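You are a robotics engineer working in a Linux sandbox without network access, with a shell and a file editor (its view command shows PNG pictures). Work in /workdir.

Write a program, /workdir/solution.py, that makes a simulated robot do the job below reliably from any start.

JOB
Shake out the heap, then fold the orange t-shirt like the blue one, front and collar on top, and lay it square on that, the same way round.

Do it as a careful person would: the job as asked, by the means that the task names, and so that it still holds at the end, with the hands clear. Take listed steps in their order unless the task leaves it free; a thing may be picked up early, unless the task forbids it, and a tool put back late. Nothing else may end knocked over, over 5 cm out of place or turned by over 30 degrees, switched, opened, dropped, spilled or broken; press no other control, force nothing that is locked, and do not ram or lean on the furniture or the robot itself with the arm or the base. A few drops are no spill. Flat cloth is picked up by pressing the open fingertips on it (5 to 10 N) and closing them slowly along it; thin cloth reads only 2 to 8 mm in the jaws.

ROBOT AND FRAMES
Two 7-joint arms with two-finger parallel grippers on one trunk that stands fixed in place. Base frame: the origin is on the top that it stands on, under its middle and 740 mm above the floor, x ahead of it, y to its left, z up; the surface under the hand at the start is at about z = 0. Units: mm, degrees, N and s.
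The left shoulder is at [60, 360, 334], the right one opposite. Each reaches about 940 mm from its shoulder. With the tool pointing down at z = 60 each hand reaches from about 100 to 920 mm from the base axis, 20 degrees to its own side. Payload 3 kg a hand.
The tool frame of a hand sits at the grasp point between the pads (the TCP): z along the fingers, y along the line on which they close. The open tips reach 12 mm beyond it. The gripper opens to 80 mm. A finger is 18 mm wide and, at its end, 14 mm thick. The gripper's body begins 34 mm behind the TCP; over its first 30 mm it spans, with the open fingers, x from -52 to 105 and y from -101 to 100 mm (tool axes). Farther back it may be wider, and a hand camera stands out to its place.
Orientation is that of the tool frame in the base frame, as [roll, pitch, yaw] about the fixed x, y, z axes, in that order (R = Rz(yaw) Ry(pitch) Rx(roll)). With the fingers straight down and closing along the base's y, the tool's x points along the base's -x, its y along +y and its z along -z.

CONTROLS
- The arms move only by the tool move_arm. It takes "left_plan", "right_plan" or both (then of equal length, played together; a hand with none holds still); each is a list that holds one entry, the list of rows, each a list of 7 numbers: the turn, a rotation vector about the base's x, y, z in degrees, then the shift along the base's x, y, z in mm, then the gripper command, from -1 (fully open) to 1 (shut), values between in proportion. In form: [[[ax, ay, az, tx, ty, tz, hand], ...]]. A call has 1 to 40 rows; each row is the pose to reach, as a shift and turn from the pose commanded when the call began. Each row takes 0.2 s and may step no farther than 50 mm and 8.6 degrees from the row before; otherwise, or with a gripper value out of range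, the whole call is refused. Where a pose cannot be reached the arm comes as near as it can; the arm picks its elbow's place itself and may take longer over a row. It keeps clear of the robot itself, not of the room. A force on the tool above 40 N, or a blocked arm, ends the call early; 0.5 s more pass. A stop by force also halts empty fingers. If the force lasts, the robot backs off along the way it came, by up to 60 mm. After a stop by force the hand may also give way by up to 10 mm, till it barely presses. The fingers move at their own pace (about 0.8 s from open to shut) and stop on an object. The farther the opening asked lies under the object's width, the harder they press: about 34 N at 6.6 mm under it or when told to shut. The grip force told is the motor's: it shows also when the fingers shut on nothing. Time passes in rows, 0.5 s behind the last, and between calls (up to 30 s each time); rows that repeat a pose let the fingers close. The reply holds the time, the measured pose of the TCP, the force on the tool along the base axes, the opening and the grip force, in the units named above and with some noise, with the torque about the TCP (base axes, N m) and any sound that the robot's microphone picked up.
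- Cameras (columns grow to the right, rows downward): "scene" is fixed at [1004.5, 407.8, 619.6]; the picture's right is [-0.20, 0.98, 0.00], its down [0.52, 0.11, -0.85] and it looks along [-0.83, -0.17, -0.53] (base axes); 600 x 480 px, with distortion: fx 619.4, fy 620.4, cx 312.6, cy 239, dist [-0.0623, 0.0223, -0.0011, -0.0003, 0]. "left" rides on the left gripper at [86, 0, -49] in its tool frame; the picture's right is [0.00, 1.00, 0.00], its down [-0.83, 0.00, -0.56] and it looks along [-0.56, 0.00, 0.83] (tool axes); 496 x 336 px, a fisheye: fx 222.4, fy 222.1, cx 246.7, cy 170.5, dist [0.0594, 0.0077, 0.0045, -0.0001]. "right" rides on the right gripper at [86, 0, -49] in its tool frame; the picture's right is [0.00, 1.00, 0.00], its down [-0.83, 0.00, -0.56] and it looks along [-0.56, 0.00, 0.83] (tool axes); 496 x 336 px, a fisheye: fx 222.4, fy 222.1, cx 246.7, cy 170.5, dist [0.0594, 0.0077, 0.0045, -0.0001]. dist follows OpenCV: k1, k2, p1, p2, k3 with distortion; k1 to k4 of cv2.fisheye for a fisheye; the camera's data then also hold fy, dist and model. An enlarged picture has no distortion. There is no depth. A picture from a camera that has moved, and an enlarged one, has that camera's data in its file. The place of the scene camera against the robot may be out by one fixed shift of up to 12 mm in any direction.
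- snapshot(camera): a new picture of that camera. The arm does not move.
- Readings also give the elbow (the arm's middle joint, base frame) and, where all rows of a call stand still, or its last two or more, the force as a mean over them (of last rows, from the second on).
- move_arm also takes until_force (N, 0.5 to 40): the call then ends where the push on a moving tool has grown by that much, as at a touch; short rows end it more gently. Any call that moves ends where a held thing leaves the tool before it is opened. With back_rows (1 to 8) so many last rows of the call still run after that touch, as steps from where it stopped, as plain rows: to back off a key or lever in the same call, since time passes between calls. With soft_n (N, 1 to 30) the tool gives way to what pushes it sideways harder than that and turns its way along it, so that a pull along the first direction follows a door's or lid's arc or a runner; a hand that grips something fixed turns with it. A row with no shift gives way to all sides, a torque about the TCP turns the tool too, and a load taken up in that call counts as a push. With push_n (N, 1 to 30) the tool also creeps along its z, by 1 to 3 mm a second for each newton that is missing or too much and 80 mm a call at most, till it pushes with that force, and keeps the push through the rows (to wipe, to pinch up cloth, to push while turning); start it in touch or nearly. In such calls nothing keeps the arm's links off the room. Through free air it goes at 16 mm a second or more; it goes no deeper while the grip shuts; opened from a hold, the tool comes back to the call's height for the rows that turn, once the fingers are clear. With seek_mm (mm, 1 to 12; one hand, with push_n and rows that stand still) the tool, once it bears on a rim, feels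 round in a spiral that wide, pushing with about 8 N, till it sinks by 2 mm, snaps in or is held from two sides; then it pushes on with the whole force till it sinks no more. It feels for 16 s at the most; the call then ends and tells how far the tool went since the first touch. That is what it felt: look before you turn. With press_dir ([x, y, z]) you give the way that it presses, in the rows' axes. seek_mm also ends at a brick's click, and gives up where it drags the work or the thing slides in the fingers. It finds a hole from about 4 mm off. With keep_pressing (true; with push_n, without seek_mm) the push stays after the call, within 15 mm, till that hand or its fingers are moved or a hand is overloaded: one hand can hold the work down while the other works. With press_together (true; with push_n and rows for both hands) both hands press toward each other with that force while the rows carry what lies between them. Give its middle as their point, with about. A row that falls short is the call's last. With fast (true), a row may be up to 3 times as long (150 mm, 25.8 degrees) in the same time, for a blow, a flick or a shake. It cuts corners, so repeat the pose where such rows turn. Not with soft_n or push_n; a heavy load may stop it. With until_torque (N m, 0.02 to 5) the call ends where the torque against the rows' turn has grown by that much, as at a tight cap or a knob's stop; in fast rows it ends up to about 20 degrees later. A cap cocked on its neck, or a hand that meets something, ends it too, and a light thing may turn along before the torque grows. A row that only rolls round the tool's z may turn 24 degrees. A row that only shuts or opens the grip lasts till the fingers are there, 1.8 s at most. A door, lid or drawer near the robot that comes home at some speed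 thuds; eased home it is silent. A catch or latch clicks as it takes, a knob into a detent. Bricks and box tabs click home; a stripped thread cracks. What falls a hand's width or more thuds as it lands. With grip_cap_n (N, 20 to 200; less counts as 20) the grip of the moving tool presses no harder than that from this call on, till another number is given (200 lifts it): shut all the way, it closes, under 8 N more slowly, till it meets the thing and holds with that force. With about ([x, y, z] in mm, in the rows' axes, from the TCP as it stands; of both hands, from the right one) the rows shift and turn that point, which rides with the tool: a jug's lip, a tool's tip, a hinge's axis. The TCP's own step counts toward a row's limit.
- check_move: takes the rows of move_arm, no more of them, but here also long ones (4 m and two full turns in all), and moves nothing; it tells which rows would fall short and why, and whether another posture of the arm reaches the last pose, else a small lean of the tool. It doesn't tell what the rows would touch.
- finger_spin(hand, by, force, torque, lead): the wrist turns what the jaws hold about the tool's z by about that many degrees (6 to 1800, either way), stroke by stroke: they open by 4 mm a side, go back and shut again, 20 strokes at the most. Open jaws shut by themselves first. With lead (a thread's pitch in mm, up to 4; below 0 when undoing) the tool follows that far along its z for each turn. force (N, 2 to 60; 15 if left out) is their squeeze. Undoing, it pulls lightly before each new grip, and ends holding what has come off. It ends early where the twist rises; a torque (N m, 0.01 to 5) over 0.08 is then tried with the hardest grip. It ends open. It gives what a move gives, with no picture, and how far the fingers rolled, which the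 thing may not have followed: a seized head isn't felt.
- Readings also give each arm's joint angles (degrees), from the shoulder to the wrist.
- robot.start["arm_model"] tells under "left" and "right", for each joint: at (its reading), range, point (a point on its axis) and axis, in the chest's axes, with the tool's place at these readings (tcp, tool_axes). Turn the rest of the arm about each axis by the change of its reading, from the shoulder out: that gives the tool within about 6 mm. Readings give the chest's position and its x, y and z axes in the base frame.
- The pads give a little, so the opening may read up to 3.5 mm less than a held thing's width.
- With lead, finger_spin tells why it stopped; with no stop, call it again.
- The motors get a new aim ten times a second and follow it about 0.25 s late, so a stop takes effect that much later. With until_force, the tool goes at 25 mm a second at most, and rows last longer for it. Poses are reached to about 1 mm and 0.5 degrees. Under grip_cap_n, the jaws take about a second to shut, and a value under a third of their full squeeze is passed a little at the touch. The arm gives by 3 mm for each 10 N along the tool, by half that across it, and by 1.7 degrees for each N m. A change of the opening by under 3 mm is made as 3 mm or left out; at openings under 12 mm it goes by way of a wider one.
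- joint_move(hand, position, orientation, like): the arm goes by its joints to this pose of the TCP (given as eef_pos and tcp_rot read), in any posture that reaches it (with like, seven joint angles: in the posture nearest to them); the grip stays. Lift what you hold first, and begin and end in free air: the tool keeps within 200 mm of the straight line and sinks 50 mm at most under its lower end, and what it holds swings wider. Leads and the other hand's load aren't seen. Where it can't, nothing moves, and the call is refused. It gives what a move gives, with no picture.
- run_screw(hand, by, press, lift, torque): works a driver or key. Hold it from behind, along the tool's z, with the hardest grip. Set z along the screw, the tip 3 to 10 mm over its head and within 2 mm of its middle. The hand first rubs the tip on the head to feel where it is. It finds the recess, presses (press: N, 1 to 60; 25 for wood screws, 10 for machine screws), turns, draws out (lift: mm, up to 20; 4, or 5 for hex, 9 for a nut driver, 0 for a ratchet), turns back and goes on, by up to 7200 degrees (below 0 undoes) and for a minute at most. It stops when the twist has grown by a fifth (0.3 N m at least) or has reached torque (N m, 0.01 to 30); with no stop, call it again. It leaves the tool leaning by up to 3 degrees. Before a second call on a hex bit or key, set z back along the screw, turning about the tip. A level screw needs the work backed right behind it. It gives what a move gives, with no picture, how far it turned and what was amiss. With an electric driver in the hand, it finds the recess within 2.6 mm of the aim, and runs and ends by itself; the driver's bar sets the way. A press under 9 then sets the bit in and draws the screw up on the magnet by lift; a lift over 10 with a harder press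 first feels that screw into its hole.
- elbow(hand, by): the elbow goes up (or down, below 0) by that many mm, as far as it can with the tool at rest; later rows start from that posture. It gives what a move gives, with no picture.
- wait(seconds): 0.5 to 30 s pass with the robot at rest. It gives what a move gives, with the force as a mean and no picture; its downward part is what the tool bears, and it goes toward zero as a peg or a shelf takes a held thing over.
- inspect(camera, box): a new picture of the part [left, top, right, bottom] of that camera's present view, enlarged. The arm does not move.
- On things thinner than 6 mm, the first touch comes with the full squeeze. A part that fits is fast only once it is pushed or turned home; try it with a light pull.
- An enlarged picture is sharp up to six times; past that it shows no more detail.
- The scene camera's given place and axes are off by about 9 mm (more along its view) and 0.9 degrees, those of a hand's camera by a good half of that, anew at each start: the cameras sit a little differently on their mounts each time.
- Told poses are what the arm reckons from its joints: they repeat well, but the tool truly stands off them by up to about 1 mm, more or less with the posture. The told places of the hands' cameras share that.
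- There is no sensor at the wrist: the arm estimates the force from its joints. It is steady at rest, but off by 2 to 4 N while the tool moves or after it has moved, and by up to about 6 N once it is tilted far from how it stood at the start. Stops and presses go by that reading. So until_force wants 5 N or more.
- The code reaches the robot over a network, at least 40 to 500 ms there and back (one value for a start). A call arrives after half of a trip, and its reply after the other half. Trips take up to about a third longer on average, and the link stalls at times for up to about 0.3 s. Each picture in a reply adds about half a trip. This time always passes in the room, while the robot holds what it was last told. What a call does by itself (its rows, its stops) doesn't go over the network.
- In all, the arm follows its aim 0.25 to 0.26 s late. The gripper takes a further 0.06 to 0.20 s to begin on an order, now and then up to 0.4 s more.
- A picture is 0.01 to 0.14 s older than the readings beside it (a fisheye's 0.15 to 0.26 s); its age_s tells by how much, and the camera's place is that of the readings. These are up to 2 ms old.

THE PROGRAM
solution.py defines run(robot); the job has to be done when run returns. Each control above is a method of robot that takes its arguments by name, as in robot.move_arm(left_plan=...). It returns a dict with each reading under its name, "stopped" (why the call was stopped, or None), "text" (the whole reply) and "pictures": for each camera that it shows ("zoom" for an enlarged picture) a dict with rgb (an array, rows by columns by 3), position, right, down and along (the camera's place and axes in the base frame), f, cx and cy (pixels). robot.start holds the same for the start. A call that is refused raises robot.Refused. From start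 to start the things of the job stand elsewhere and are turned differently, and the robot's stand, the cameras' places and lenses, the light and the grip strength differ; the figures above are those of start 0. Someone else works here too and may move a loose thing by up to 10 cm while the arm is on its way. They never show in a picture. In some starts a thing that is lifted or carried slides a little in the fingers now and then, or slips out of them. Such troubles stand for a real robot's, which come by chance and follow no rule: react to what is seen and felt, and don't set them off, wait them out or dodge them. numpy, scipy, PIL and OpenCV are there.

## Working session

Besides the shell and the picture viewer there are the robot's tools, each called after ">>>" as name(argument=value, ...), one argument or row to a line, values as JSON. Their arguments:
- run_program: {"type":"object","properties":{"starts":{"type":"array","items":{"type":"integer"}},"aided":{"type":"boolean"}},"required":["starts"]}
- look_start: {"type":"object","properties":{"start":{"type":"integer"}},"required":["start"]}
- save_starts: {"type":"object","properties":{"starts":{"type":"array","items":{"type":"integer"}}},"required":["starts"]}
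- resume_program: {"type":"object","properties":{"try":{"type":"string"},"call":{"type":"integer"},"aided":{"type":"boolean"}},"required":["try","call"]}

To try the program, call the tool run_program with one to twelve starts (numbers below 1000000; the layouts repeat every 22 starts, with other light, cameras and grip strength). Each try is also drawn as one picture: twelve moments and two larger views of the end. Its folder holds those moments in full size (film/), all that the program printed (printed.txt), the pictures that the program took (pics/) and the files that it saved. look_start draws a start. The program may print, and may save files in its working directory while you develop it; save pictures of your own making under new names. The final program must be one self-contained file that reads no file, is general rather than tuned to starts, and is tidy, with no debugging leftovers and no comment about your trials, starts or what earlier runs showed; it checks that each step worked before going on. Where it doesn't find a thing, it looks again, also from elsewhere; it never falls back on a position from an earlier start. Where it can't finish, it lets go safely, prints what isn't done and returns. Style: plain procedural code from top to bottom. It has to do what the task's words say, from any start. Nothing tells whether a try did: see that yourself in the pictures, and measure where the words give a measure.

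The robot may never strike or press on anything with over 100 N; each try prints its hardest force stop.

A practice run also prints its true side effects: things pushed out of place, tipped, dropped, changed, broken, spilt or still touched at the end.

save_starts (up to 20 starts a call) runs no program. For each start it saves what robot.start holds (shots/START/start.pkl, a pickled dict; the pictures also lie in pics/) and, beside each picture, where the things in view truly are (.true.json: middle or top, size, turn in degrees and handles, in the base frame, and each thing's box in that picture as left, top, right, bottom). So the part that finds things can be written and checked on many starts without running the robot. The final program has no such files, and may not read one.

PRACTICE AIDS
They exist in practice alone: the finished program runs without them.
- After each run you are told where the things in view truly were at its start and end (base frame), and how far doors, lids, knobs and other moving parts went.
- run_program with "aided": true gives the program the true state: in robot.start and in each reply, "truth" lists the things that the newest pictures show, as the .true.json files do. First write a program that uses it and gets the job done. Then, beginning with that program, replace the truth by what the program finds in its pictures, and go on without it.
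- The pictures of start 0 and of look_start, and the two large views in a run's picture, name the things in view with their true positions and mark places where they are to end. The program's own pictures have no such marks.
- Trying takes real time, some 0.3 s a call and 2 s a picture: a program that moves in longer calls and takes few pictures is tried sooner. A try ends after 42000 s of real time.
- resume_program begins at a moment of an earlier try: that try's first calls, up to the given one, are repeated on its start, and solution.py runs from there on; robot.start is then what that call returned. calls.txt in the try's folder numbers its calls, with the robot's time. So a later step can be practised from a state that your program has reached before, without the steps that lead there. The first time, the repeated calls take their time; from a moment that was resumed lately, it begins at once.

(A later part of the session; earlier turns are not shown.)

```bash
cd /workdir; cat dev/parts/6_*.py; echo ------; cat dev/xc.py; echo -----; cat dev/hooks.py; cat dev/once.py; cat build.sh
```

```text
# ---------------------------------------------------------------- folding

def widths(shirt, frame, places):
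    """How far the cloth reaches to the left and to the right at these places of its length."""
    return np.array([[edge_along(shirt, frame, t, 1j * side) for t in places] for side in (1, -1)])


def top_of(shirt, lay):
    """The frame of a shirt that was laid by its hem, and whether it lies flat."""
    model = pattern(TOP + [-165 + 170j, -175 + 143j, -330 + 143j])
    model = part_of(model, (abs(model[0].imag) < 110) | (model[0].real < -180))
    _, frame = best_fit(shirt, model, lay[1] * heading(np.arange(-6, 7, 2)))
    shoulders = matched(shirt["edge"], model, frame)[model[0].real > -58].mean()
    return frame, shoulders > 0.55 and widths(shirt, frame, (-90, -120)).min() > 110


def pair(left, right, z=0):
    """Poses of the two shut hands at these places."""
    return holding(HANDS, (left + right) / 2, z, pair_angle(left - right), abs(left - right))


def page_turn(start, goal, last, rise):
    """Places and heights along a half circle that ends so high above what lies at the goal."""
    sweep = np.linspace(0, np.pi, 7)[1:]
    z = np.interp(sweep, [0, np.pi], [height(start, 5) + 18, height(goal) + last]) + min(0.39 * abs(goal - start), rise) * np.sin(sweep)
    return start + (goal - start) * (1 - np.cos(sweep)) / 2, z


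def turn_flap(choices, inward):
    """Pinches an edge and turns it inward like a page. False if there is no room for that.

    A choice is a cost and one move (start, goal, lean) for each hand that takes part.
    """
    best = (-np.inf, None, None)
    for cost, moves in sorted(choices, key=lambda c: c[0]):
        if best[0] > 5 - cost:
            break
        for hands, *angles in itertools.product((HANDS, HANDS[::-1]), *[pair_angle(inward * np.array([1j, -1j]))] * len(moves)):
            grips, ways, effort = {}, {}, 0
            for h, angle, (start, goal, lean) in zip(hands, angles, moves):
                yaw = angle - 90 - 90 * SIDE[h]
                lean *= 1 if (lean / heading(yaw)).real > 0 else 0.6
                grips[h], ways[h] = pose(start, 0, yaw, lean), pose(*page_turn(start, goal, 30, 60), yaw, lean)
                effort += abs(angle - 90) / 50 + awkward(h, start) / 20 + abs(start - SHOULDER[h]) / 100
            spare = min(pinch_room(grips, 28, inward), room(ways).min(), 20)
            if spare > -5:
                best = max(best, (spare - 5 * over(-spare) - cost - effort / len(moves), grips, ways), key=lambda c: c[0])
    _, grips, ways = best
    if grips is None:
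        return False
    pinch(grips, 28, inward)
    go(ways)
    check_hold(grips)
    let_go(grips, inward, 30, 8, 15)
    return True


def fold_side(shirt, frame, side):
    """Folds a side across the back by its sleeve and its corner of the hem, or draws a folded sleeve farther in.

    A sleeve that looks short has a pleat in it, and one beside the pile has to climb it: both go the farther.
    """
    inward, sleeves = -1j * side * frame[1], []
    reaches = np.min([widths(shirt, frame, CHEST + off)[int(side < 0)] for off in (-8, 8)], 0)
    for along, reach in zip(CHEST, reaches):
        for short in (0, 18, 36) if reach > 180 else (0, -10) if reaches.max() > 135 else (18, 30, 0):
            aside = reach - 32 - short
            if reaches.max() > 135:
                far = 2 * (aside + 2 - FOLD_LINE) + 0.35 * over(217 - reach) + 0.25 * height(place(frame, along))
                cost = 0.5 * abs(short) + over(abs(along + 90) - 15)
            else:
                far, cost = 2 * (reach + 4 - FOLD_LINE), 0.2 * abs(short - 18)
            start = place(frame, along + 1j * side * aside)
            cost += reaches.max() - reach + 2 * over(outside(scene["table"], start) + 40)
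            if reach > 0.85 * reaches.max():
                sleeves.append((cost, start, start + far * (inward + 0.04 * frame[1])))
    hem = near_end(shirt, frame, [110 * side], 34)[0].real
    aside = min(edge_along(shirt, frame, hem, 1j * side), 150) - 32
    choices = [(cost + 60, [(*sleeve, 0)]) for cost, *sleeve in sleeves]
    if hem < -270 and aside > 95:
        corner = place(frame, hem + 1j * side * np.array([aside, 2 * HEM_LINE - aside]))
        choices += [(cost + lean / 4, [(*sleeve, lean * frame[1]), (*corner, 0)]) for cost, *sleeve in sleeves for lean in (0, 20)]
    return turn_flap(choices, inward)


def fold_corner(shirt, frame, side, hem):
    """Lays a corner of the hem toward the hem's middle."""
    corner = outermost(shirt, frame, hem + 40 + 130j * side, unit(-0.6 + 1j * side), 90)
    start = corner + 34 * just_inside(shirt, corner)[1]
    goal = place(frame, hem + 22 + 1j * (10 * side + local(frame, corner).imag / 4))
    return turn_flap([(up, [(start + up * frame[1], goal + up * frame[1], 0)]) for up in (0, 15, 30)], -1j * side * frame[1])


def near_end(shirt, frame, asides, inset):
    """Places in the frame, at these distances from its middle, so far inside the end that is toward the robot."""
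    return np.array([1j * s - 100 + inset - edge_along(shirt, frame, 1j * s - 100, -1) for s in asides])


def fold_hem(shirt, frame, hem):
    """Pinches the hem's ends, with the flaps that lie on them, and lays it up to the collar."""
    choices = []
    for inset in range(30, 106, 15):
        left, right = widths(shirt, frame, hem + inset + np.array([-10, 0, 10])).mean(1)
        for shift in (0, -6, 6):
            span = max((left + right) - 34, 2 * GRIP_ASIDE)
            ends = hem + inset + 1j * ((left - right) / 2 + shift + np.array([0.5, -0.5]) * span)
            start, goal = place(frame, np.array([ends.mean(), -2 * HALF - hem - inset - 14 + 1j * shift]))
            grips = pair(*place(frame, ends))
            ways = holding(HANDS, *page_turn(start, goal, 38, 150), pair_angle(1j * frame[1]), span + 2)
            spare = min(pinch_room(grips, 28, frame[1]), room(ways).min(), 4)
            choices.append((5 * spare - inset - 2 * abs(shift), spare, grips, ways))
    _, spare, grips, ways = max(choices, key=lambda c: c[0])
    if spare < -8:
        raise RuntimeError("the hem is out of reach")
    pinch(grips, 28, frame[1])
    go(ways)
    check_hold(HANDS)
    let_go(HANDS, frame[1], 28)
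    scene["shirt"] = place(frame, -100)


def turn_over(shirt, frame):
    """Lifts the folded shirt by its fold and lays it front up on the pile."""
    middle = -np.diff(widths(shirt, frame, (55 - HALF, 70 - HALF)).mean(1))[0] / 2
    ends = near_end(shirt, frame, middle + np.array([1, -1]) * (GRIP_ASIDE - 8), 0) + [8j, -8j]
    choices = [(inset, pair(*place(frame, ends + inset))) for inset in (40, 33, 50, 60, 70)]
    inset, grips = max(choices, key=lambda c: min(pinch_room(c[1], 30, frame[1]), 0))
    size = inset - 10 - ends.real.mean()
    pinch(grips, 30, frame[1], 2)
    scene["lay"] = None, None
    lift({h: way[0] for h, way in lay_way(scene["pile"], size).items()}, 45)
    follow_pile([corrected(p) for p in snap(HANDS)])
    scene["shirt"] = scene["pile"][0]
    go(lay_way(scene["pile"], size))
    check_hold(HANDS)
    let_go(HANDS, -scene["pile"][1], 30, 30)
    scene["lay"] = "folded", None


def squared(shirt, frame):
    """The frame, set anew on the top and the middle of a shirt whose sides are folded in."""
    top = np.mean([edge_along(shirt, frame, aside - 100, 1) for aside in (40j, -40j)]) - 100
    left, right = np.median(widths(shirt, frame, np.arange(-50, -171, -15)), 1)
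    return place(frame, top + 0.5j * (left - right)), frame[1]


def fold(shirt, frame):
    """Does the next fold of the shirt that lies face down in this frame. False if it no longer lends itself to that."""
    end = np.median(near_end(shirt, frame, (-35, 0, 35), 0).real)
    reaches = widths(shirt, frame, CHEST)
    scene["folds"] += 1
    if end > -140 or np.median(reaches, 1).min() < 45 or scene["folds"] > 9:
        return False
    wide = [side for side, reach in zip((1, -1), reaches) if (reach + np.clip(reaches.sum(0) - 155, 0, 14)).max() > 110]
    if end < -250 and scene["folds"] <= 4 and any(fold_side(shirt, frame, side) for side in wide):
        return True
    if reaches.sum(0).max() > 205:
        return False
    if end > -250:
        turn_over(shirt, frame)
        return True
    hem = widths(shirt, frame, end + np.arange(15, 90, 10)).max(1)
    flared = [side for side, reach in zip((1, -1), hem) if reach > 84 + 12 * scene["corners"]]
    if scene["corners"] < 2 and any([fold_corner(shirt, frame, side, end) for side in flared]):
        scene["corners"] += 1
    else:
        frame = squared(shirt, frame)
        scene["lay"] = "face down", frame
        fold_hem(shirt, frame, np.median(near_end(shirt, frame, (-50, -35, 35, 50), 0).real))
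    return True


def folded_frame(shirt, slack):
    """The frame of the shirt if it lies neatly folded, front up, else None."""
    if not face_up(shirt, shirt["middle"]) or not 0.7 < area(shirt["mask"]) / 32000 < 1.4:
        return None
    points, normals = shirt["edge"]
    turn = heading(cv2.minAreaRect(np.c_[points.real, points.imag].astype("f4"))[2]) * 1j ** np.arange(4)
    direction = turn[np.argmax(((shirt["middle"] - shirt["print"].mean()) / turn).real)]
    q = points / direction
    low, high = (np.percentile(q.real, k) + 1j * np.percentile(q.imag, k) for k in (2, 98))
    frame, size = ((low + high) / 2 * direction, direction), high - low
    filled = area(shirt["mask"]) / (size.real * size.imag)
    jutting = max((points / d).real.max() - np.median((points / d).real[(normals / d).real > 0.7]) for d in turn)
    print_at = local(frame, shirt["print"].mean())
    sized = max(abs(size.real - 199), abs(size.imag - 180)) < 22 + slack
    return frame if sized and filled > 0.84 - slack / 100 and jutting < 15 + slack and abs(print_at.imag) < 22 + slack else None


def off_target(frame):
    """How far the folded shirt's corners are from where they belong."""
    corners = np.array([95 + 84j, 95 - 84j, -95 + 84j, -95 - 84j])
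    miss = local(scene["pile"], place(frame, corners)) - corners
    return max(abs(miss.real).max(), abs(miss.imag).max())


# ---------------------------------------------------------------- the job

def advance():
    """Does the next step: with the shirt in a hand, or else after a look at it. True once it lies folded on the pile."""
    if shut_hands():
        return pass_on(shut_hands()[0])
    shirt = look() if scene["shirt"] is not None else None
    if shirt is None:
        scene["shirt"] = survey(now["dice"].uniform(-12, 12) if "camera_error" in scene else 0)
        return False
    how, frame = scene["lay"] if scene["hitches"] < 3 else (None, None)
    if how == "by two tips" and (grips := flat_hem(shirt, frame)):
        lays, needed = hem_lays()
        if not push_pile(needed):
            lay_by_hem(*grips, lays)
        return False
    if how == "by the hem":
        frame, lies_flat = top_of(shirt, frame)
        if face_up(shirt, place(frame, -145)) or not lies_flat:
            return take_sleeve(shirt, frame, face_up(shirt, place(frame, -145)))
        how = "face down"
        scene.update(lay=(how, frame), folds=0, corners=0)
    if how == "face down" and fold(shirt, frame):
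        return False
    if how == "folded" and (packet := folded_frame(shirt, 3 * bool(frame))):
        if frame:
            scene["pile"] = place(packet, frame[0]), packet[1] * frame[1]
        if off_target(packet) < 20 and shirt["blue beside"] < 400:
            scene["lay"] = how, (local(packet, scene["pile"][0]), scene["pile"][1] / packet[1])
            at_home = not push_pile(scene.get("home", scene["pile"]))
            scene["shirt"] = scene["pile"][0]
            return at_home
    needed = hem_lays()[1]
    way_clear = off_pile(shirt["edge"][0] - np.linspace(0, needed[0] - scene["pile"][0], 8)[:, None]).min() > 15
    if scene["hitches"] or not way_clear or not push_pile(needed):
        take_tip(shirt, abs(shirt["edge"][0] - shirt["middle"]))
    return False


def run(robot):
    scene.clear()
    scene.update(shirt=None, lay=(None, None), hitches=0)
    now.clear()
    now.update(robot=robot, reply=robot.start, dice=np.random.default_rng(0))
    take_bearings(HANDS)
    for _ in range(ROUNDS):
        try:
            if advance():
                print("The orange t-shirt lies folded on the blue one.")
                return
            scene["hitches"] = 0
        except (RuntimeError, robot.Refused) as hitch:
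            print("step broken off:", hitch)
            scene["hitches"] += 1
            recover(scene["hitches"] < 2)
            if scene["hitches"] > 7:
                break
    recover(False)
    print("Not done: the orange t-shirt does not lie neatly folded on the blue one.")
------
# experiment lib: clamps on the fold
def leaned(h, poses):
    """The poses, leaning just enough to keep the wrist in easy reach and off the trunk, and the elbow off a wall behind.

    Near the table the jaws stay level.
    """
    tried = np.repeat(poses[..., None, :], 28, -2)
    radial, yaw, free = flat(tried) - SHOULDER[h], heading(tried[..., 3]), 1.5 * over(tried[..., 2] - 20)
    near = np.hypot(abs(radial), tried[..., 2] + 210 - SHOULDER_Z) < 620
    lean = lean_of(tried) + np.arange(0, 56, 2) * np.where(near, unit(unit(radial) + 2), -unit(radial))
    lean = np.clip((lean / yaw).real, -18 - free, 24 + free) + 1j * np.clip((lean / yaw).imag, -free - _V.get('side', 0), free + _V.get('side', 0))
    tried[..., 4], tried[..., 5] = (lean * yaw).real, (lean * yaw).imag
    middle, flange = wrist(h, tried)
    strain = over(228 - length(middle)[..., 0]) + over(length(middle)[..., 0] - 690) + over(265 - abs(flat(flange)))
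    strain += over(-(flat(elbow(middle)) / unit(flat(middle))).real - 68) + over(190 - abs(flat(middle) + SHOULDER[h]))
    return np.take_along_axis(tried, strain.round().argmin(-1)[..., None, None], -2)[..., 0, :]


def jaw(h, tag):
    now["robot"].wait(seconds=0.5)
    z = now["robot"].inspect(camera=h, box=[150, 175, 345, 305])["pictures"]["zoom"]["rgb"]
    _V["k"] = _V.get("k", 0) + 1; cv2.imwrite(f"x_{_V['k']:02d}{h[0]}{tag}.png", z[..., ::-1])
def fold_grips(shirt, frame, aside=66):
    middle = -np.diff(widths(shirt, frame, (55 - HALF, 70 - HALF)).mean(1))[0] / 2
    ends = near_end(shirt, frame, middle + np.array([1, -1]) * (aside - 8), 0) + [8j, -8j]
    return ends
def clamp(frame, ends, V, film=True):
    """V[h] = dict(bite, inset, tilt, z, still)"""
    inward = frame[1]; _V["side"] = 12
    grips = pair(*place(frame, ends + np.array([V[h]["inset"] for h in HANDS])))
    ref = pair(*place(frame, ends.real.mean() + 1j * ends.imag))
    def at(h, z, gap):
        v = V[h]; gap = np.asarray(gap)
        p = flat(grips[h]) - inward * (v["bite"] / 2 - v["still"] * (v["bite"] - gap) / 2)
        return pose(p, z, ref[h][3], (-v["roll"] * heading(ref[h][3]) if "roll" in v else lean_of(ref[h])) - inward * v["tilt"], gap)
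    travel({h: at(h, 150, V[h]["bite"]) + pose(SIDE[h] * 1j * inward * 80, 0, 0) for h in HANDS})
    go({h: at(h, np.array([150, 60]), V[h]["bite"]) for h in HANDS}, 100, anyway=True)
    for h in HANDS:
        v = V[h]; _V["tries"] = []
        go({h: at(h, v["z"] + np.array([25, 15, 8, 4, 2, 0]), v["bite"])}, may_stop=True, anyway=True, until_force=25)
        if film: jaw(h, "down")
        gaps = np.r_[np.linspace(v["bite"], 12, 6)[1:], 0, 0]
        zs = v["z"] + v.get("dz", 0) * (1 - gaps / v["bite"])
        way = at(h, zs, gaps)
        if film:
            go({h: way[:3]}, may_stop=True, anyway=True); jaw(h, "mid")
        go({h: way[3 * film:]}, may_stop=True, anyway=True)
        if film: jaw(h, "shut")
        say(h, v, *_V["tries"], now["reply"][h + "_opening"])
def flip(size):
    scene["lay"] = None, None; _V["tag"] = "folded"
    lift({h: way[0] for h, way in lay_way(scene["pile"], size).items()}, 45)
    follow_pile([corrected(p) for p in snap(HANDS)])
    scene["shirt"] = scene["pile"][0]
    go(lay_way(scene["pile"], size))
    let_go(HANDS, -scene["pile"][1], 30, 30)
    scene["lay"] = "folded", None
    folded_frame(look(), 0); _shot("end")
def carried(middle, z, angle, wider=3):
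    """the two hands as they stand to each other, moved as one"""
    between = flat(now["left"] - now["right"]); was = now["left"][3] + 180
    out = {}
    for h in HANDS:
        turn = heading(angle - was); yaw = heading(now[h][3])
        roll = (lean_of(now[h]) / yaw).real * yaw
        out[h] = pose(middle + SIDE[h] * heading(angle) * (abs(between) + wider) / 2, z, now[h][3] + angle - was, roll * turn)
    return out
def flip2(size, frame, stroke=8, climb=15, ahead=10, shots=False):
    scene["lay"] = None, None; _V["tag"] = "folded"; hang = size - 18
    start = np.mean([flat(now[h]) for h in HANDS]); was = now["left"][3] + 180
    def way():
        o, u = scene["pile"]
        along = size / 2 + ahead - (size + ahead - 22) * np.array([0, 0, 0.32, 0.64, 0.9, 1])
        z = scene["pile_top"] + hang * np.array([1, 0.85, 0.76, 0.56, 0.28, 0]) + [40, 0, 0, 0, 0, 27]
        return o + u * along, z, pair_angle(u / 1j)
    m, z, a = way()
    go(carried(np.r_[start, start + 22 * frame[1], (start + 22 * frame[1] + m[0]) / 2, m[0]], np.r_[70, 140, z[0] - 10, z[0]], np.r_[was, was, was, a]), anyway=True)
    follow_pile([corrected(p) for p in snap(HANDS)]); _shot("hang")
    scene["shirt"] = scene["pile"][0]
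    W = carried(*way(), 0); say("room", room(W).round())
    if shots:
        go({h: w[:4] for h, w in W.items()}, anyway=True); _shot("mid")
    go({h: w[4 * shots:] for h, w in W.items()}, anyway=True)
    if shots: _shot("down")
    let_go(HANDS, -scene["pile"][1], 30, stroke, climb)
    scene["lay"] = "folded", None
    folded_frame(look(), 0); _shot("end")
-----


# ======== dev hooks
import os, time, pickle, traceback
_T0 = time.time(); _N = [0]
_MOCK = os.environ.get("MOCKDIR")
LIMIT = float(os.environ.get("LIMIT", 420))
def say(*a):
    with open("log.txt", "a") as f: f.write(" ".join(map(str, a)) + "\n")
print = say
def _c(p): return f"({p.real:.0f},{p.imag:.0f})"
def _f(fr): return _c(fr[0]) + f"@{np.angle(fr[1], deg=True):.0f}"
def _t(): return f"t={now['reply']['time']:.0f} c={_V.get('calls')}"
def _wrap(name, after=None, before=None):
    f = globals()[name]
    def g(*a, **k):
        if before: before(*a, **k)
        r = f(*a, **k)
        if after: after(r, *a, **k)
        return r
    globals()[name] = g
_V = {"tag": "start"}
def _tag(t): return lambda *a, **k: _V.update(tag=t)
def _save():
    if "im" in _V: cv2.imwrite(_V["name"], _V["im"][::-1, ::-1, ::-1])
def _px(p): q = (np.asarray(p) - _V["o"]) / 1.5; return np.stack([q.imag, q.real], -1).round().astype("i4")
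def _dots(P, c):
    for q in _px(P): cv2.circle(_V["im"], tuple(map(int, q)), 0, c)
def _truth(key):
    return [t for t in _V.get("truth") or [] if key in t["name"]]
def _after_follow(r, pics):
    _V["pic"] = pics[0]
    if len(pics) > 1: say("   hang", _true_in((np.mean([flat(now[h]) for h in HANDS]), 1j * unit(flat(now["left"]) - flat(now["right"])))))
    if abs(_V.get("pile", 0) - scene["pile"][0]) > 4: say("   pile", _f(scene["pile"]), [(t["centre"], t.get("yaw")) for t in _truth("blue") + _truth("yellow")]); _V["pile"] = scene["pile"][0]
_wrap("follow_pile", _after_follow)
def _marks(sh):
    if sh: _dots(sh["edge"][0], (0, 255, 0))
    _dots(even_outline(place(scene["pile"], mirrored(FOLDED)))[0][::2], (255, 255, 255))
    if "last" in _V: _dots(place(_V["last"], np.r_[np.arange(-60, 61, 6) * 1j, -np.arange(0, 90, 6)]), (120, 120, 255))
    for t in _truth("orange"):
        if "own_corners" in t:
            for k, q in enumerate(_px(flat(np.array(t["own_corners"] + [t["neck"]])))): cv2.putText(_V["im"], "o", (int(q[0]) - 4, int(q[1]) + 3), 0, 0.45, [(255, 0, 255), (255, 0, 255), (0, 0, 0), (0, 0, 0), (255, 255, 255)][k], 1)
    _save()
    if abs(_V.get("blue", 0) - (b := sum(flat(np.array(t["centre"])) for t in _truth("blue")))) > 3 and b: _V["blue"] = b; say("   blue at", _c(b), [t.get("yaw") for t in _truth("blue")])
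def _after_look(sh, p, z=0):
    _N[0] += 1
    c = sh["middle"] if sh else p
    _V["o"] = c - 300 - 300j; g = _V["o"] + 1.5 * (np.arange(400)[:, None] + 1j * np.arange(400))
    _V["im"] = np.clip(np.exp(np.nan_to_num(from_above(_V["pic"], height(g) + 4, g))) * 1.4, 0, 255).astype("u1")
    _V["name"] = f"v_{_N[0]:02d}.png"
    pickle.dump({"pic": _V["pic"], "scene": dict(scene), "truth": _V.get("truth"), "last": _V.get("last"), "call0": _V.get("call0", 0), "now": {h: now[h] for h in HANDS}}, open(f"s_{_N[0]:02d}.pkl", "wb"))
    _marks(sh)
    say(f"L{_N[0]} {_t()} real={time.time()-_T0:.0f} step={_V['tag']}", sh and f"mid {_c(sh['middle'])} area {area(sh['mask'])/1000:.0f} print {len(sh['print'])*CELL**2:.0f} whole {sh['whole']} held {shut_hands()}")
_wrap("glance", _after_look)
def _after_fit(r, sh, model, dirs):
    if r[0] > 0.62: _dots(place(r[1], model[0]), (80, 200, 255)); _save()
    say(f"   fit {len(model[0])} {r[0]:.2f} {_f(r[1])}")
_wrap("best_fit", _after_fit)
_wrap("top_of", lambda r, sh, lay: say("   top", _f((local(lay, r[0][0]), r[0][1] / lay[1])), r[1], widths(sh, r[0], (-60, -90, -120)).astype(int).tolist()))
def _before_pinch(grips, opening, inward=0, least=0):
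    if "im" in _V:
        for h, g in grips.items():
            d = 1j * heading(g[3]) * opening / 2; m = flat(g) - inward * opening / 2
            cv2.line(_V["im"], *[tuple(map(int, q)) for q in _px([m - d, m + d])], (255, 255, 0) if h == "left" else (0, 255, 255), 2)
        _save()
    _V["tries"] = []
def _hands(hs): return " ".join(f"{h[0]}{now[h][:6].round().astype(int).tolist()} op {now['reply'][h+'_opening']}" for h in hs)
_wrap("pinch", lambda r, grips, *a, **k: say("   pinch", _t(), _hands(grips), *_V["tries"]), _before_pinch)
def _after_go(r, ways, speed=45, may_stop=False, **k):
    R = now["reply"]
    if may_stop:
        h = list(ways)[0]; _V["tries"].append(f"[z{R[h+'_eef_pos'][2]} F{R[h+'_wrist_force'][2]:.0f}{' STOP' if R['stopped'] else ''}" if k else f"{R[h+'_opening']}{' STOP' if R['stopped'] else ''}]")
    for h in ways:
        if not _MOCK:
            e = np.linalg.norm(arm_balls(h, now[h])[0][len(HAND_BALLS)] - R[h + "_elbow"])
            if e > 130 and abs(e - _V.get("e", 0)) > 30: _V["e"] = e; say("   elbow off", h, round(e), now[h].round().tolist(), R[h + "_joint angles"])
            q5 = R[h + "_joint angles"][4]
            if abs(q5) > 50 and abs(q5 - _V.get("q5" + h, 0)) > 25: _V["q5" + h] = q5; say("   wrist off", h, now[h].round().tolist(), R[h + "_joint angles"])
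_wrap("go", _after_go)
def _after_lay(r, hands, frame, laid, cost, drop, span=0, halt=999):
    _V["last"] = r[0]; _V["tag"] = "hem" if halt < 999 else "line" if len(hands) == 1 else "tips"
    say("   laid", _V["tag"], _f(r[0]), r[1], f"span {span:.0f} off pile {off_pile(r[0][0]):.0f}", _t(), _hands(hands))
def _after_tips(r, *a):
    lay, sh = r
    _N[0] += 1
    _V["o"] = place(lay, -70) - 300 - 300j; g = _V["o"] + 1.5 * (np.arange(400)[:, None] + 1j * np.arange(400))
    a, b = (from_above(corrected(p), height(g) + 4, g) for p in _V["snap"])
    _V["im"] = np.clip(np.exp(np.nan_to_num(np.where(local(lay, g)[..., None].imag > 0, a, b))) * 1.4, 0, 255).astype("u1")
    _V["name"] = f"v_{_N[0]:02d}.png"
    pickle.dump({"pics": _V["snap"], "scene": dict(scene), "frame": lay, "truth": _V.get("truth"), "now": {h: now[h] for h in HANDS}}, open(f"m_{_N[0]:02d}.pkl", "wb"))
    _marks(sh)
    say(f"L{_N[0]} {_t()} real={time.time()-_T0:.0f} step=held", sh and f"area {area(sh['mask'])/1000:.0f} print {len(sh['print'])*CELL**2:.0f}", _true_in(lay))
_wrap("snap", lambda r, hs: _V.update(snap=r))
_wrap("flat_hem", lambda r, *a: r and say("   flat hem")); _wrap("take_sleeve", None, lambda sh, fr, c: say("   sleeve, crosswise", c))
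_wrap("shake_and_lay", _after_lay)
_wrap("fold_side", None, _tag("sleeve")); _wrap("fold_corner", None, _tag("corner")); _wrap("fold_hem", None, _tag("half")); _wrap("turn_over", None, _tag("folded"))
def _shot(tag):
    if _MOCK or not _V.get("film"): return
    p = np.mean([now[h][:3] for h in shut_hands()], 0) - [0, 0, 120] if shut_hands() else in_space(scene["shirt"], 40)
    c = _V["scenecam"]; x, y, d = (p - c["position"]) @ camera_axes(c); r = min(c["f"] * (200 if shut_hands() else 160) / abs(d), 299)
    u, v = np.clip(c["cx"] + c["f"] * x / d, r, 600 - r), np.clip(c["cy"] + c["f"] * y / d, min(r, 240), 480 - min(r, 240))
    try: z = now["robot"].inspect(camera="scene", box=[max(0, int(u - r)), max(0, int(v - r)), min(600, int(u + r)), min(480, int(v + r))])["pictures"]["zoom"]["rgb"]
    except now["robot"].Refused: return
    _V["k"] = _V.get("k", 0) + 1; cv2.imwrite(f"x_{_V['k']:02d}{tag}.png", z[..., ::-1])
_wrap("lift", lambda *a: _V["tag"] == "folded" and _shot("hang"))
_wrap("turn_over", lambda *a: _shot("done"))
def _after_push(r, goal):
    if r: _V["tag"] = "pushed"; _V["pile"] = 0; say("   pushed", _t(), "goal", _f(goal), "thought", _f(scene["pile"]), _hands(HANDS))
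_wrap("push_pile", _after_push)
_wrap("let_go", None, lambda hs, *a, **k: say("   release", _t(), _hands(hs)))
_wrap("recover", None, lambda k: say("   recover", _t(), _hands(HANDS), _V.get("tries", "")) or _V.update(tag=_V["tag"].rstrip("X") + "X"))
_wrap("survey", lambda r, *a: say("survey", _t(), r, "pile" in scene and (_f(scene["pile"]), round(scene["pile_top"]), scene["table"][1].round().tolist(), scene["camera_error"].round(1).tolist())))
def _true_in(fr):
    return [np.round(np.c_[local(fr, flat(P)).real, local(fr, flat(P)).imag, P[:, 2]]).astype(int).tolist() for P in [np.array(t["own_corners"] + [t["neck"], t["centre"]]) for t in _truth("orange") if "own_corners" in t]]
def _shape_in(fr):
    return [(np.round(np.c_[local(fr, flat(P)).real, local(fr, flat(P)).imag, P[:, 2]]).astype(int).tolist(), t["top_z"], t["lies_open"]) for t in _truth("orange") for P in [np.array(t["corners"])]]
_wrap("fold", None, lambda sh, fr: say("   widths", widths(sh, fr, range(-60, -361, -30)).astype(int).tolist(), _true_in(fr)))
def _packet(sh):
    points, normals = sh["edge"]
    turn = heading(cv2.minAreaRect(np.c_[points.real, points.imag].astype("f4"))[2]) * 1j ** np.arange(4)
    direction = turn[np.argmax(((sh["middle"] - (sh["print"].mean() if len(sh["print"]) else 0)) / turn).real)]
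    q = points / direction
    low, high = (np.percentile(q.real, k) + 1j * np.percentile(q.imag, k) for k in (2, 98))
    jut = [round((points / d).real.max() - np.median((points / d).real[(normals / d).real > 0.7])) for d in direction * 1j ** np.arange(4)]
    return ((low + high) / 2 * direction, direction), high - low, jut
def _after_folded(r, sh, slack):
    fr, size, jut = _packet(sh); far = abs(fr[0] - scene["pile"][0]) > 100
    say("   folded", "OK" if r else "NO", "size", _c(size), "fill", round(area(sh["mask"]) / (size.real * size.imag), 2), "jut", jut, "at", _f((local(scene["pile"], fr[0]), fr[1] / scene["pile"][1])), round(off_target(fr)))
    say("   true", _true_in(fr if far else scene["pile"]), _shape_in(fr if far else scene["pile"]), [(t["centre"], t.get("yaw")) for t in _truth("blue")], _f(scene["pile"]))
    if not _MOCK:
        z = now["robot"].inspect(camera=_V["pic"]["hand"], box=[178, 60, 318, 200])["pictures"]["zoom"]["rgb"]
        cv2.imwrite(f"z_{_N[0]:02d}.png", z[..., ::-1])
_wrap("folded_frame", _after_folded)
def _before_adv():
    if now["reply"]["time"] - now["robot"].start["time"] > LIMIT + 140 * (scene["lay"][0] in ("by the hem", "face down", "folded", "carried")): raise SystemExit
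_wrap("advance", None, _before_adv)
_run = run
class _Spy:
    def __init__(s, r): s.r = r; s.start = r.start; s.Refused = r.Refused; _V["calls"] = 0
    def __getattr__(s, name):
        def f(**k):
            try: out = getattr(s.r, name)(**k)
            except s.Refused as e: say("   REFUSED", name, str(e)[:160], k.get("position", "")); raise
            _V["calls"] += 1
            if "short" in out.get("text", ""): say("   TEXT", out["text"][max(0, out["text"].index("short") - 60):][:260].replace("\n", " "))
            if name == "snapshot": _V["truth"] = out.get("truth")
            return out
        return f
def run(robot):
    if "scene" in robot.start.get("pictures", {}): _V["scenecam"] = robot.start["pictures"]["scene"]; _V["film"] = True
    try: _run(_Spy(robot))
    except SystemExit: say("time limit")
    except Exception: say(traceback.format_exc()[-900:])
    say("end", _t(), f"real={time.time()-_T0:.0f}")
_go = go
def go(*a, **k):
    try: return _go(*a, **k)
    except RuntimeError as e:
        if "no room" in str(e):
            hs, m = now["m"][0]; i, j = np.unravel_index(m.argmin(), m.shape)
            say("   NOROOM", (["arms"] + [h + x for h in hs for x in ("near", "far", "twist", "wristpole", "trunk", "pile")])[i], round(m.min()), f"row {j}/{m.shape[1]}", [f.name for f in traceback.extract_stack() if f.name not in ("g", "go")][-3:])
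        raise
_wrap("lay_by_tips", _after_tips)
# practice only: stop after so many folds; slide home even a packet that the check rejects
FOLDS_WANTED = 1
_wrap("turn_over", lambda *a: _V.update(folds=_V.get("folds", 0) + 1))
def _enough(*a):
    if _V.get("folds", 0) >= FOLDS_WANTED: raise SystemExit
_wrap("take_tip", None, _enough)
_strict = folded_frame
def folded_frame(sh, slack):
    return _strict(sh, slack) or _packet(sh)[0]
#!/bin/bash
cd /workdir; cat dev/parts/[1-6]_*.py > dev/core.py
sed 's/^    return np.min(np.broadcast_arrays(\*margins), 0)/    now["m"] = [now.get("m", [0])[-1], (list(poses), np.array(np.broadcast_arrays(*margins)))]; return np.min(np.broadcast_arrays(*margins), 0)/' dev/core.py | cat - dev/hooks.py "$@" > solution.py; python3 -m py_compile solution.py && wc -l dev/core.py
```

```bash
cd /workdir; cat dev/ed.py; echo ----; cat dev/st.py; echo ----; cat dev/t7.py; echo ----; cat dev/dryf.py; echo ----; cat res.py; echo; cat /tmp/x.py
```

```text
def sub(f,a,b):
    f='/workdir/dev/parts/'+f if not f.startswith('/') else f
    import glob; f=glob.glob(f+'*')[0]
    s=open(f).read(); assert s.count(a)==1,(f,a,s.count(a)); open(f,'w').write(s.replace(a,b))
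def between(f,a,b,new):
    import glob; f=glob.glob('/workdir/dev/parts/'+f+'*')[0]
    s=open(f).read(); assert s.count(a)==1,(a,s.count(a)); i=s.index(a); j=s.index(b,i+1) if b else len(s); open(f,'w').write(s[:i]+new+s[j:])
----
# helpers to replay perception on saved looks
import pickle,sys,glob,re,numpy as np,cv2
src=open('/workdir/dev/core.py').read().replace("    return np.min(np.broadcast_arrays(*margins), 0)","    now['m']=(list(poses),np.array(np.broadcast_arrays(*margins))); return np.min(np.broadcast_arrays(*margins), 0)")
exec(src)
def why(j=None):
    hs,m=now['m']; m=m.reshape(len(m),-1) if j is None else m[:,j].reshape(len(m),-1); i,k=np.unravel_index(m.argmin(),m.shape)
    return (["arms"]+[h+x for h in hs for x in ("near","far","twist","wristpole","trunk","pile")])[i]+f"@{k} {m.min():.0f}"
def load(T,s,n):
    d=pickle.load(open(f'/workdir/runs/{T}_start{s}/s_{n:02d}.pkl','rb')); scene.clear(); scene.update(d['scene']); d['pic'].setdefault('shut',False); now.update(d.get('now') or {h:PARK[h] for h in HANDS})
    d['shirt']=find_shirt(from_above(d['pic'],height(GRID)+4))
    t=[t for t in d['truth'] or [] if 'orange' in t['name'] and 'own_corners' in t]
    d['P']=flat(np.array(t[0]['own_corners']+[t[0]['neck']])) if t else None
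    return d
def looks(Ts,steps):
    for T in Ts:
        for f in sorted(glob.glob(f'/workdir/runs/{T}_start*/log.txt')):
            s=f.split('start')[-1].split('/')[0]
            for m in re.finditer(r'^L(\d+) .*step=(\w+)(.*)',open(f).read(),re.M):
                if m[2] in steps: yield T,s,int(m[1]),m[2],m[3]
----
# hem-lay choice per layout, with pile slides
exec(open('/workdir/dev/st.py').read())
import time
SC=pickle.load(open('/workdir/dev/scenes_all.pkl','rb'))
now.update({h:PARK[h].copy() for h in HANDS})
lift=go=check_hold=let_go=lambda *a,**k: None
PU=[]; travel=lambda g: PU.extend(g.items())
PI=[]; pinch=lambda g,o,i=0,*a: PI.append(''.join(f"{h[0]}{g[h][3]:.0f}/{abs(lean_of(g[h])):.0f}" for h in g)+f":{pinch_room(g,o,i):.0f}")
K=[]; ch=cheapest
cheapest=lambda c,m: K.append(ch(c,m)) or K[-1]
IM=[]
for L in sorted(SC):
    scene.clear(); scene.update(SC[L]); P0=scene['pile']; PU.clear(); PI.clear()
    for n in range(5):
        t=time.time(); (frame,laid,cost,drop),need=hem_lays(); t=time.time()-t
        try:
            if not push_pile(need): break
        except RuntimeError as e: print(L,e); scene['pile']=need
    out=' '.join(h[0]+f'{g[3]:.0f}/{abs(lean_of(g)):.0f}/{abs(lean_of(leaned(h,g))-lean_of(g)):.0f}' for h,g in PU); P1=scene['pile']
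    fr,l=shake_and_lay(HANDS,frame,laid,cost,drop,HEM_SPAN,220); k=K[-1]; on=drop[k]>HEM_DROP
    top=(place(fr,10),fr[1]); e=-372+12*on
    hem=[pinch_room(holding(HANDS,place(top,i+e),0,pair_angle(1j*fr[1]),124),28,fr[1]).round() for i in (30,45,60)]
    waist=[f"{pinch_room(holding(HANDS,place(top,s),0,pair_angle(1j*fr[1]),124),30,fr[1]):.0f}" for s in (-150,-135,-120)]
    poly=place(top,mirrored(TOP+SLEEVE+[e+143j,e])); q=(poly-GRID[0,0])/CELL
    sh={'mask':cv2.fillPoly(np.zeros(GRID.shape,'u1'),[np.c_[q.imag,q.real].round().astype('i4')],1)>0}
    t2=time.time(); [fold_side(sh,top,s) for s in (1,-1)]; t2=time.time()-t2
    flip=room(lay_way(P1)).min().round(); PU.clear()
    try:
        for n in range(5): push_pile(P0)
    except RuntimeError as e_: print(L,'back',e_)
    print(L,np.round(P0[0]),round(np.angle(P0[1],deg=True)),out,'->',np.round(P1[0]),round(np.angle(P1[1],deg=True)),' '.join(h[0]+f'{g[3]:.0f}/{abs(lean_of(g)):.0f}/{abs(lean_of(leaned(h,g))-lean_of(g)):.0f}' for h,g in PU),'neck',np.round(fr[0]),round(np.angle(fr[1],deg=True)),laid[k],'cost',round(cost[k]),'ON'*int(on),'hem',*hem,'waist',*waist,'flip',flip,*PI,f'{t:.1f}s {t2:.1f}s')
    im=np.full((300,330,3),255,'u1'); px=lambda p: np.stack([165-np.imag(p)/3.6-20,290-np.real(p)/3.6-40],-1).round().astype('i4')
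    g=(250-np.arange(300)[:,None])*3.6+1j*(145-np.arange(330))*3.6; im[outside(scene['table'],g)<0]=(225,200,160)
    cv2.fillPoly(im,[px(place(P1,mirrored(FOLDED)))],(80,120,220)); cv2.polylines(im,[px(place(P0,mirrored(FOLDED)))],True,(0,0,220),1)
    for c,r in ((0j,55),(60+360j,95),(60-360j,95)): cv2.circle(im,tuple(map(int,px(c))),int(r/3.6),(90,90,90),-1)
    cv2.polylines(im,[px(poly)],True,(220,70,0),1); cv2.polylines(im,[px(place(top,mirrored([0,76j,-175+76j,-175])))],True,(0,0,0),1)
    IM.append(cv2.putText(im,f'L{L} {l} c{cost[k]:.0f}',(3,14),0,.5,(0,0,0),1))
sys.path.insert(0,'/workdir'); from lib0 import grid; grid(IM,6)
----
# dry run of fold decisions on saved looks: dryf.py <tries> <steps>
exec(open('/workdir/dev/st.py').read())
import traceback,time
LOG=[]
def go(ways,*a,**k):
    for h,w in ways.items(): now[h]=np.array(w,ndmin=2)[-1]
def pinch(grips,o,inward=0,least=0): LOG.append(' '.join(f'{h[0]}{g[:4].round().astype(int).tolist()}' for h,g in grips.items())+f' room {pinch_room(grips,o,inward):.0f}')
let_go=check_hold=lift=follow_pile=lambda *a,**k: None
snap=lambda h: []
for T,s,n,st,rest in looks(sys.argv[1].split(','),sys.argv[2].split(',')):
    d=load(T,s,n); sh=d['shirt']; LOG.clear(); now.update({h:PARK[h].copy() for h in HANDS}); t=time.time()
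    if sh is None: continue
    try:
        if st=='hem':
            fr=top_of(sh,d['last'])[0]; now.update({h:PARK[h].copy() for h in HANDS}); scene.update(lay=('face down',fr))
        scene['folds']=scene['corners']=0; LOG.append(str(fold(sh,scene['lay'][1])))
    except RuntimeError as e: LOG.append('!! '+str(e))
    print(T,s,n,st,' | '.join(LOG),f'{time.time()-t:.1f}s')
----
# res.py try:start:L ... [-- extra.py] : builds solution.py that resumes at those looks; prints the call numbers
import sys,pickle,re,subprocess,numpy as np,json,glob
args=sys.argv[1:]; extra=args[args.index('--')+1:] if '--' in args else []; args=args[:args.index('--')] if extra else args
S={}
for a in args:
    t,st,L=a.split(':'); d=f'runs/{t}_start{st}'; s=pickle.load(open(f'{d}/s_{int(L):02d}.pkl','rb'))
    l=[l for l in open(d+'/log.txt') if l.startswith(f'L{L} ')][0]; c=int(re.search(r'c=(\d+)',l)[1])-1
    calls={int(x.split()[0]):x.split() for x in open(d+'/calls.txt')}; off=s.get('call0',0); c+=off
    assert calls[c][3]=='wait',calls[c]
    cam=json.load(open(sorted(glob.glob(f'runs/*_start{st}/pics/000_scene.json')+glob.glob(f'shots/{int(st)%22}/pics/*scene.json'))[0]))
    S[float(calls[c][1])]={'scene':s['scene'],'last':s['last'],'call':c,'cam':{k:cam[k] for k in('position','right','down','along','f','cx','cy')}}
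    print(f'{t}_start{st} call {c}')
open('/tmp/res_snip.py','w').write(f'''
_S = pickle.loads({pickle.dumps(S)!r})
def run(robot):
    s = _S[min(_S, key=lambda t: abs(t - robot.start["time"]))]
    robot = _Spy(robot); _V.update(call0=s["call"], last=s["last"], scenecam=s["cam"], film=True, tag="resumed")
    scene.update(s["scene"]); now.update(robot=robot, reply=robot.start, dice=np.random.default_rng(0)); take_bearings(HANDS)
    try:
        experiment()
    except Exception: say(traceback.format_exc()[-900:])
    say("end", _t(), f"real={{time.time()-_T0:.0f}}")
def experiment():
    while not advance(): pass
def again(z=540):
    """the look at which the try was resumed"""
    h = min(HANDS, key=lambda h: abs(flat(now[h]) - scene["shirt"]))
    picture = corrected(snap([h])[0]); follow_pile([picture])
    sh = find_shirt(from_above(picture, height(scene["shirt"]) + 18 if scene["lay"][0] == "folded" else height(GRID) + 4))
    _after_look(sh, scene["shirt"])
    return sh
''')
subprocess.run(['./build.sh','/tmp/res_snip.py']+extra)

def experiment():
    sh = again(); frame = scene["lay"][1]; ends = fold_grips(sh, frame, 69); say(ends)
    v = dict(bite=46, inset=38, tilt=6, z=18.5, still=1, dz=-1.5)
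    clamp(frame, ends, dict(left={**v, "roll": 2, "z": 18}, right={**v, "roll": 16}), False)
    flip2(10 - ends.real.mean(), frame, shots=True)
```

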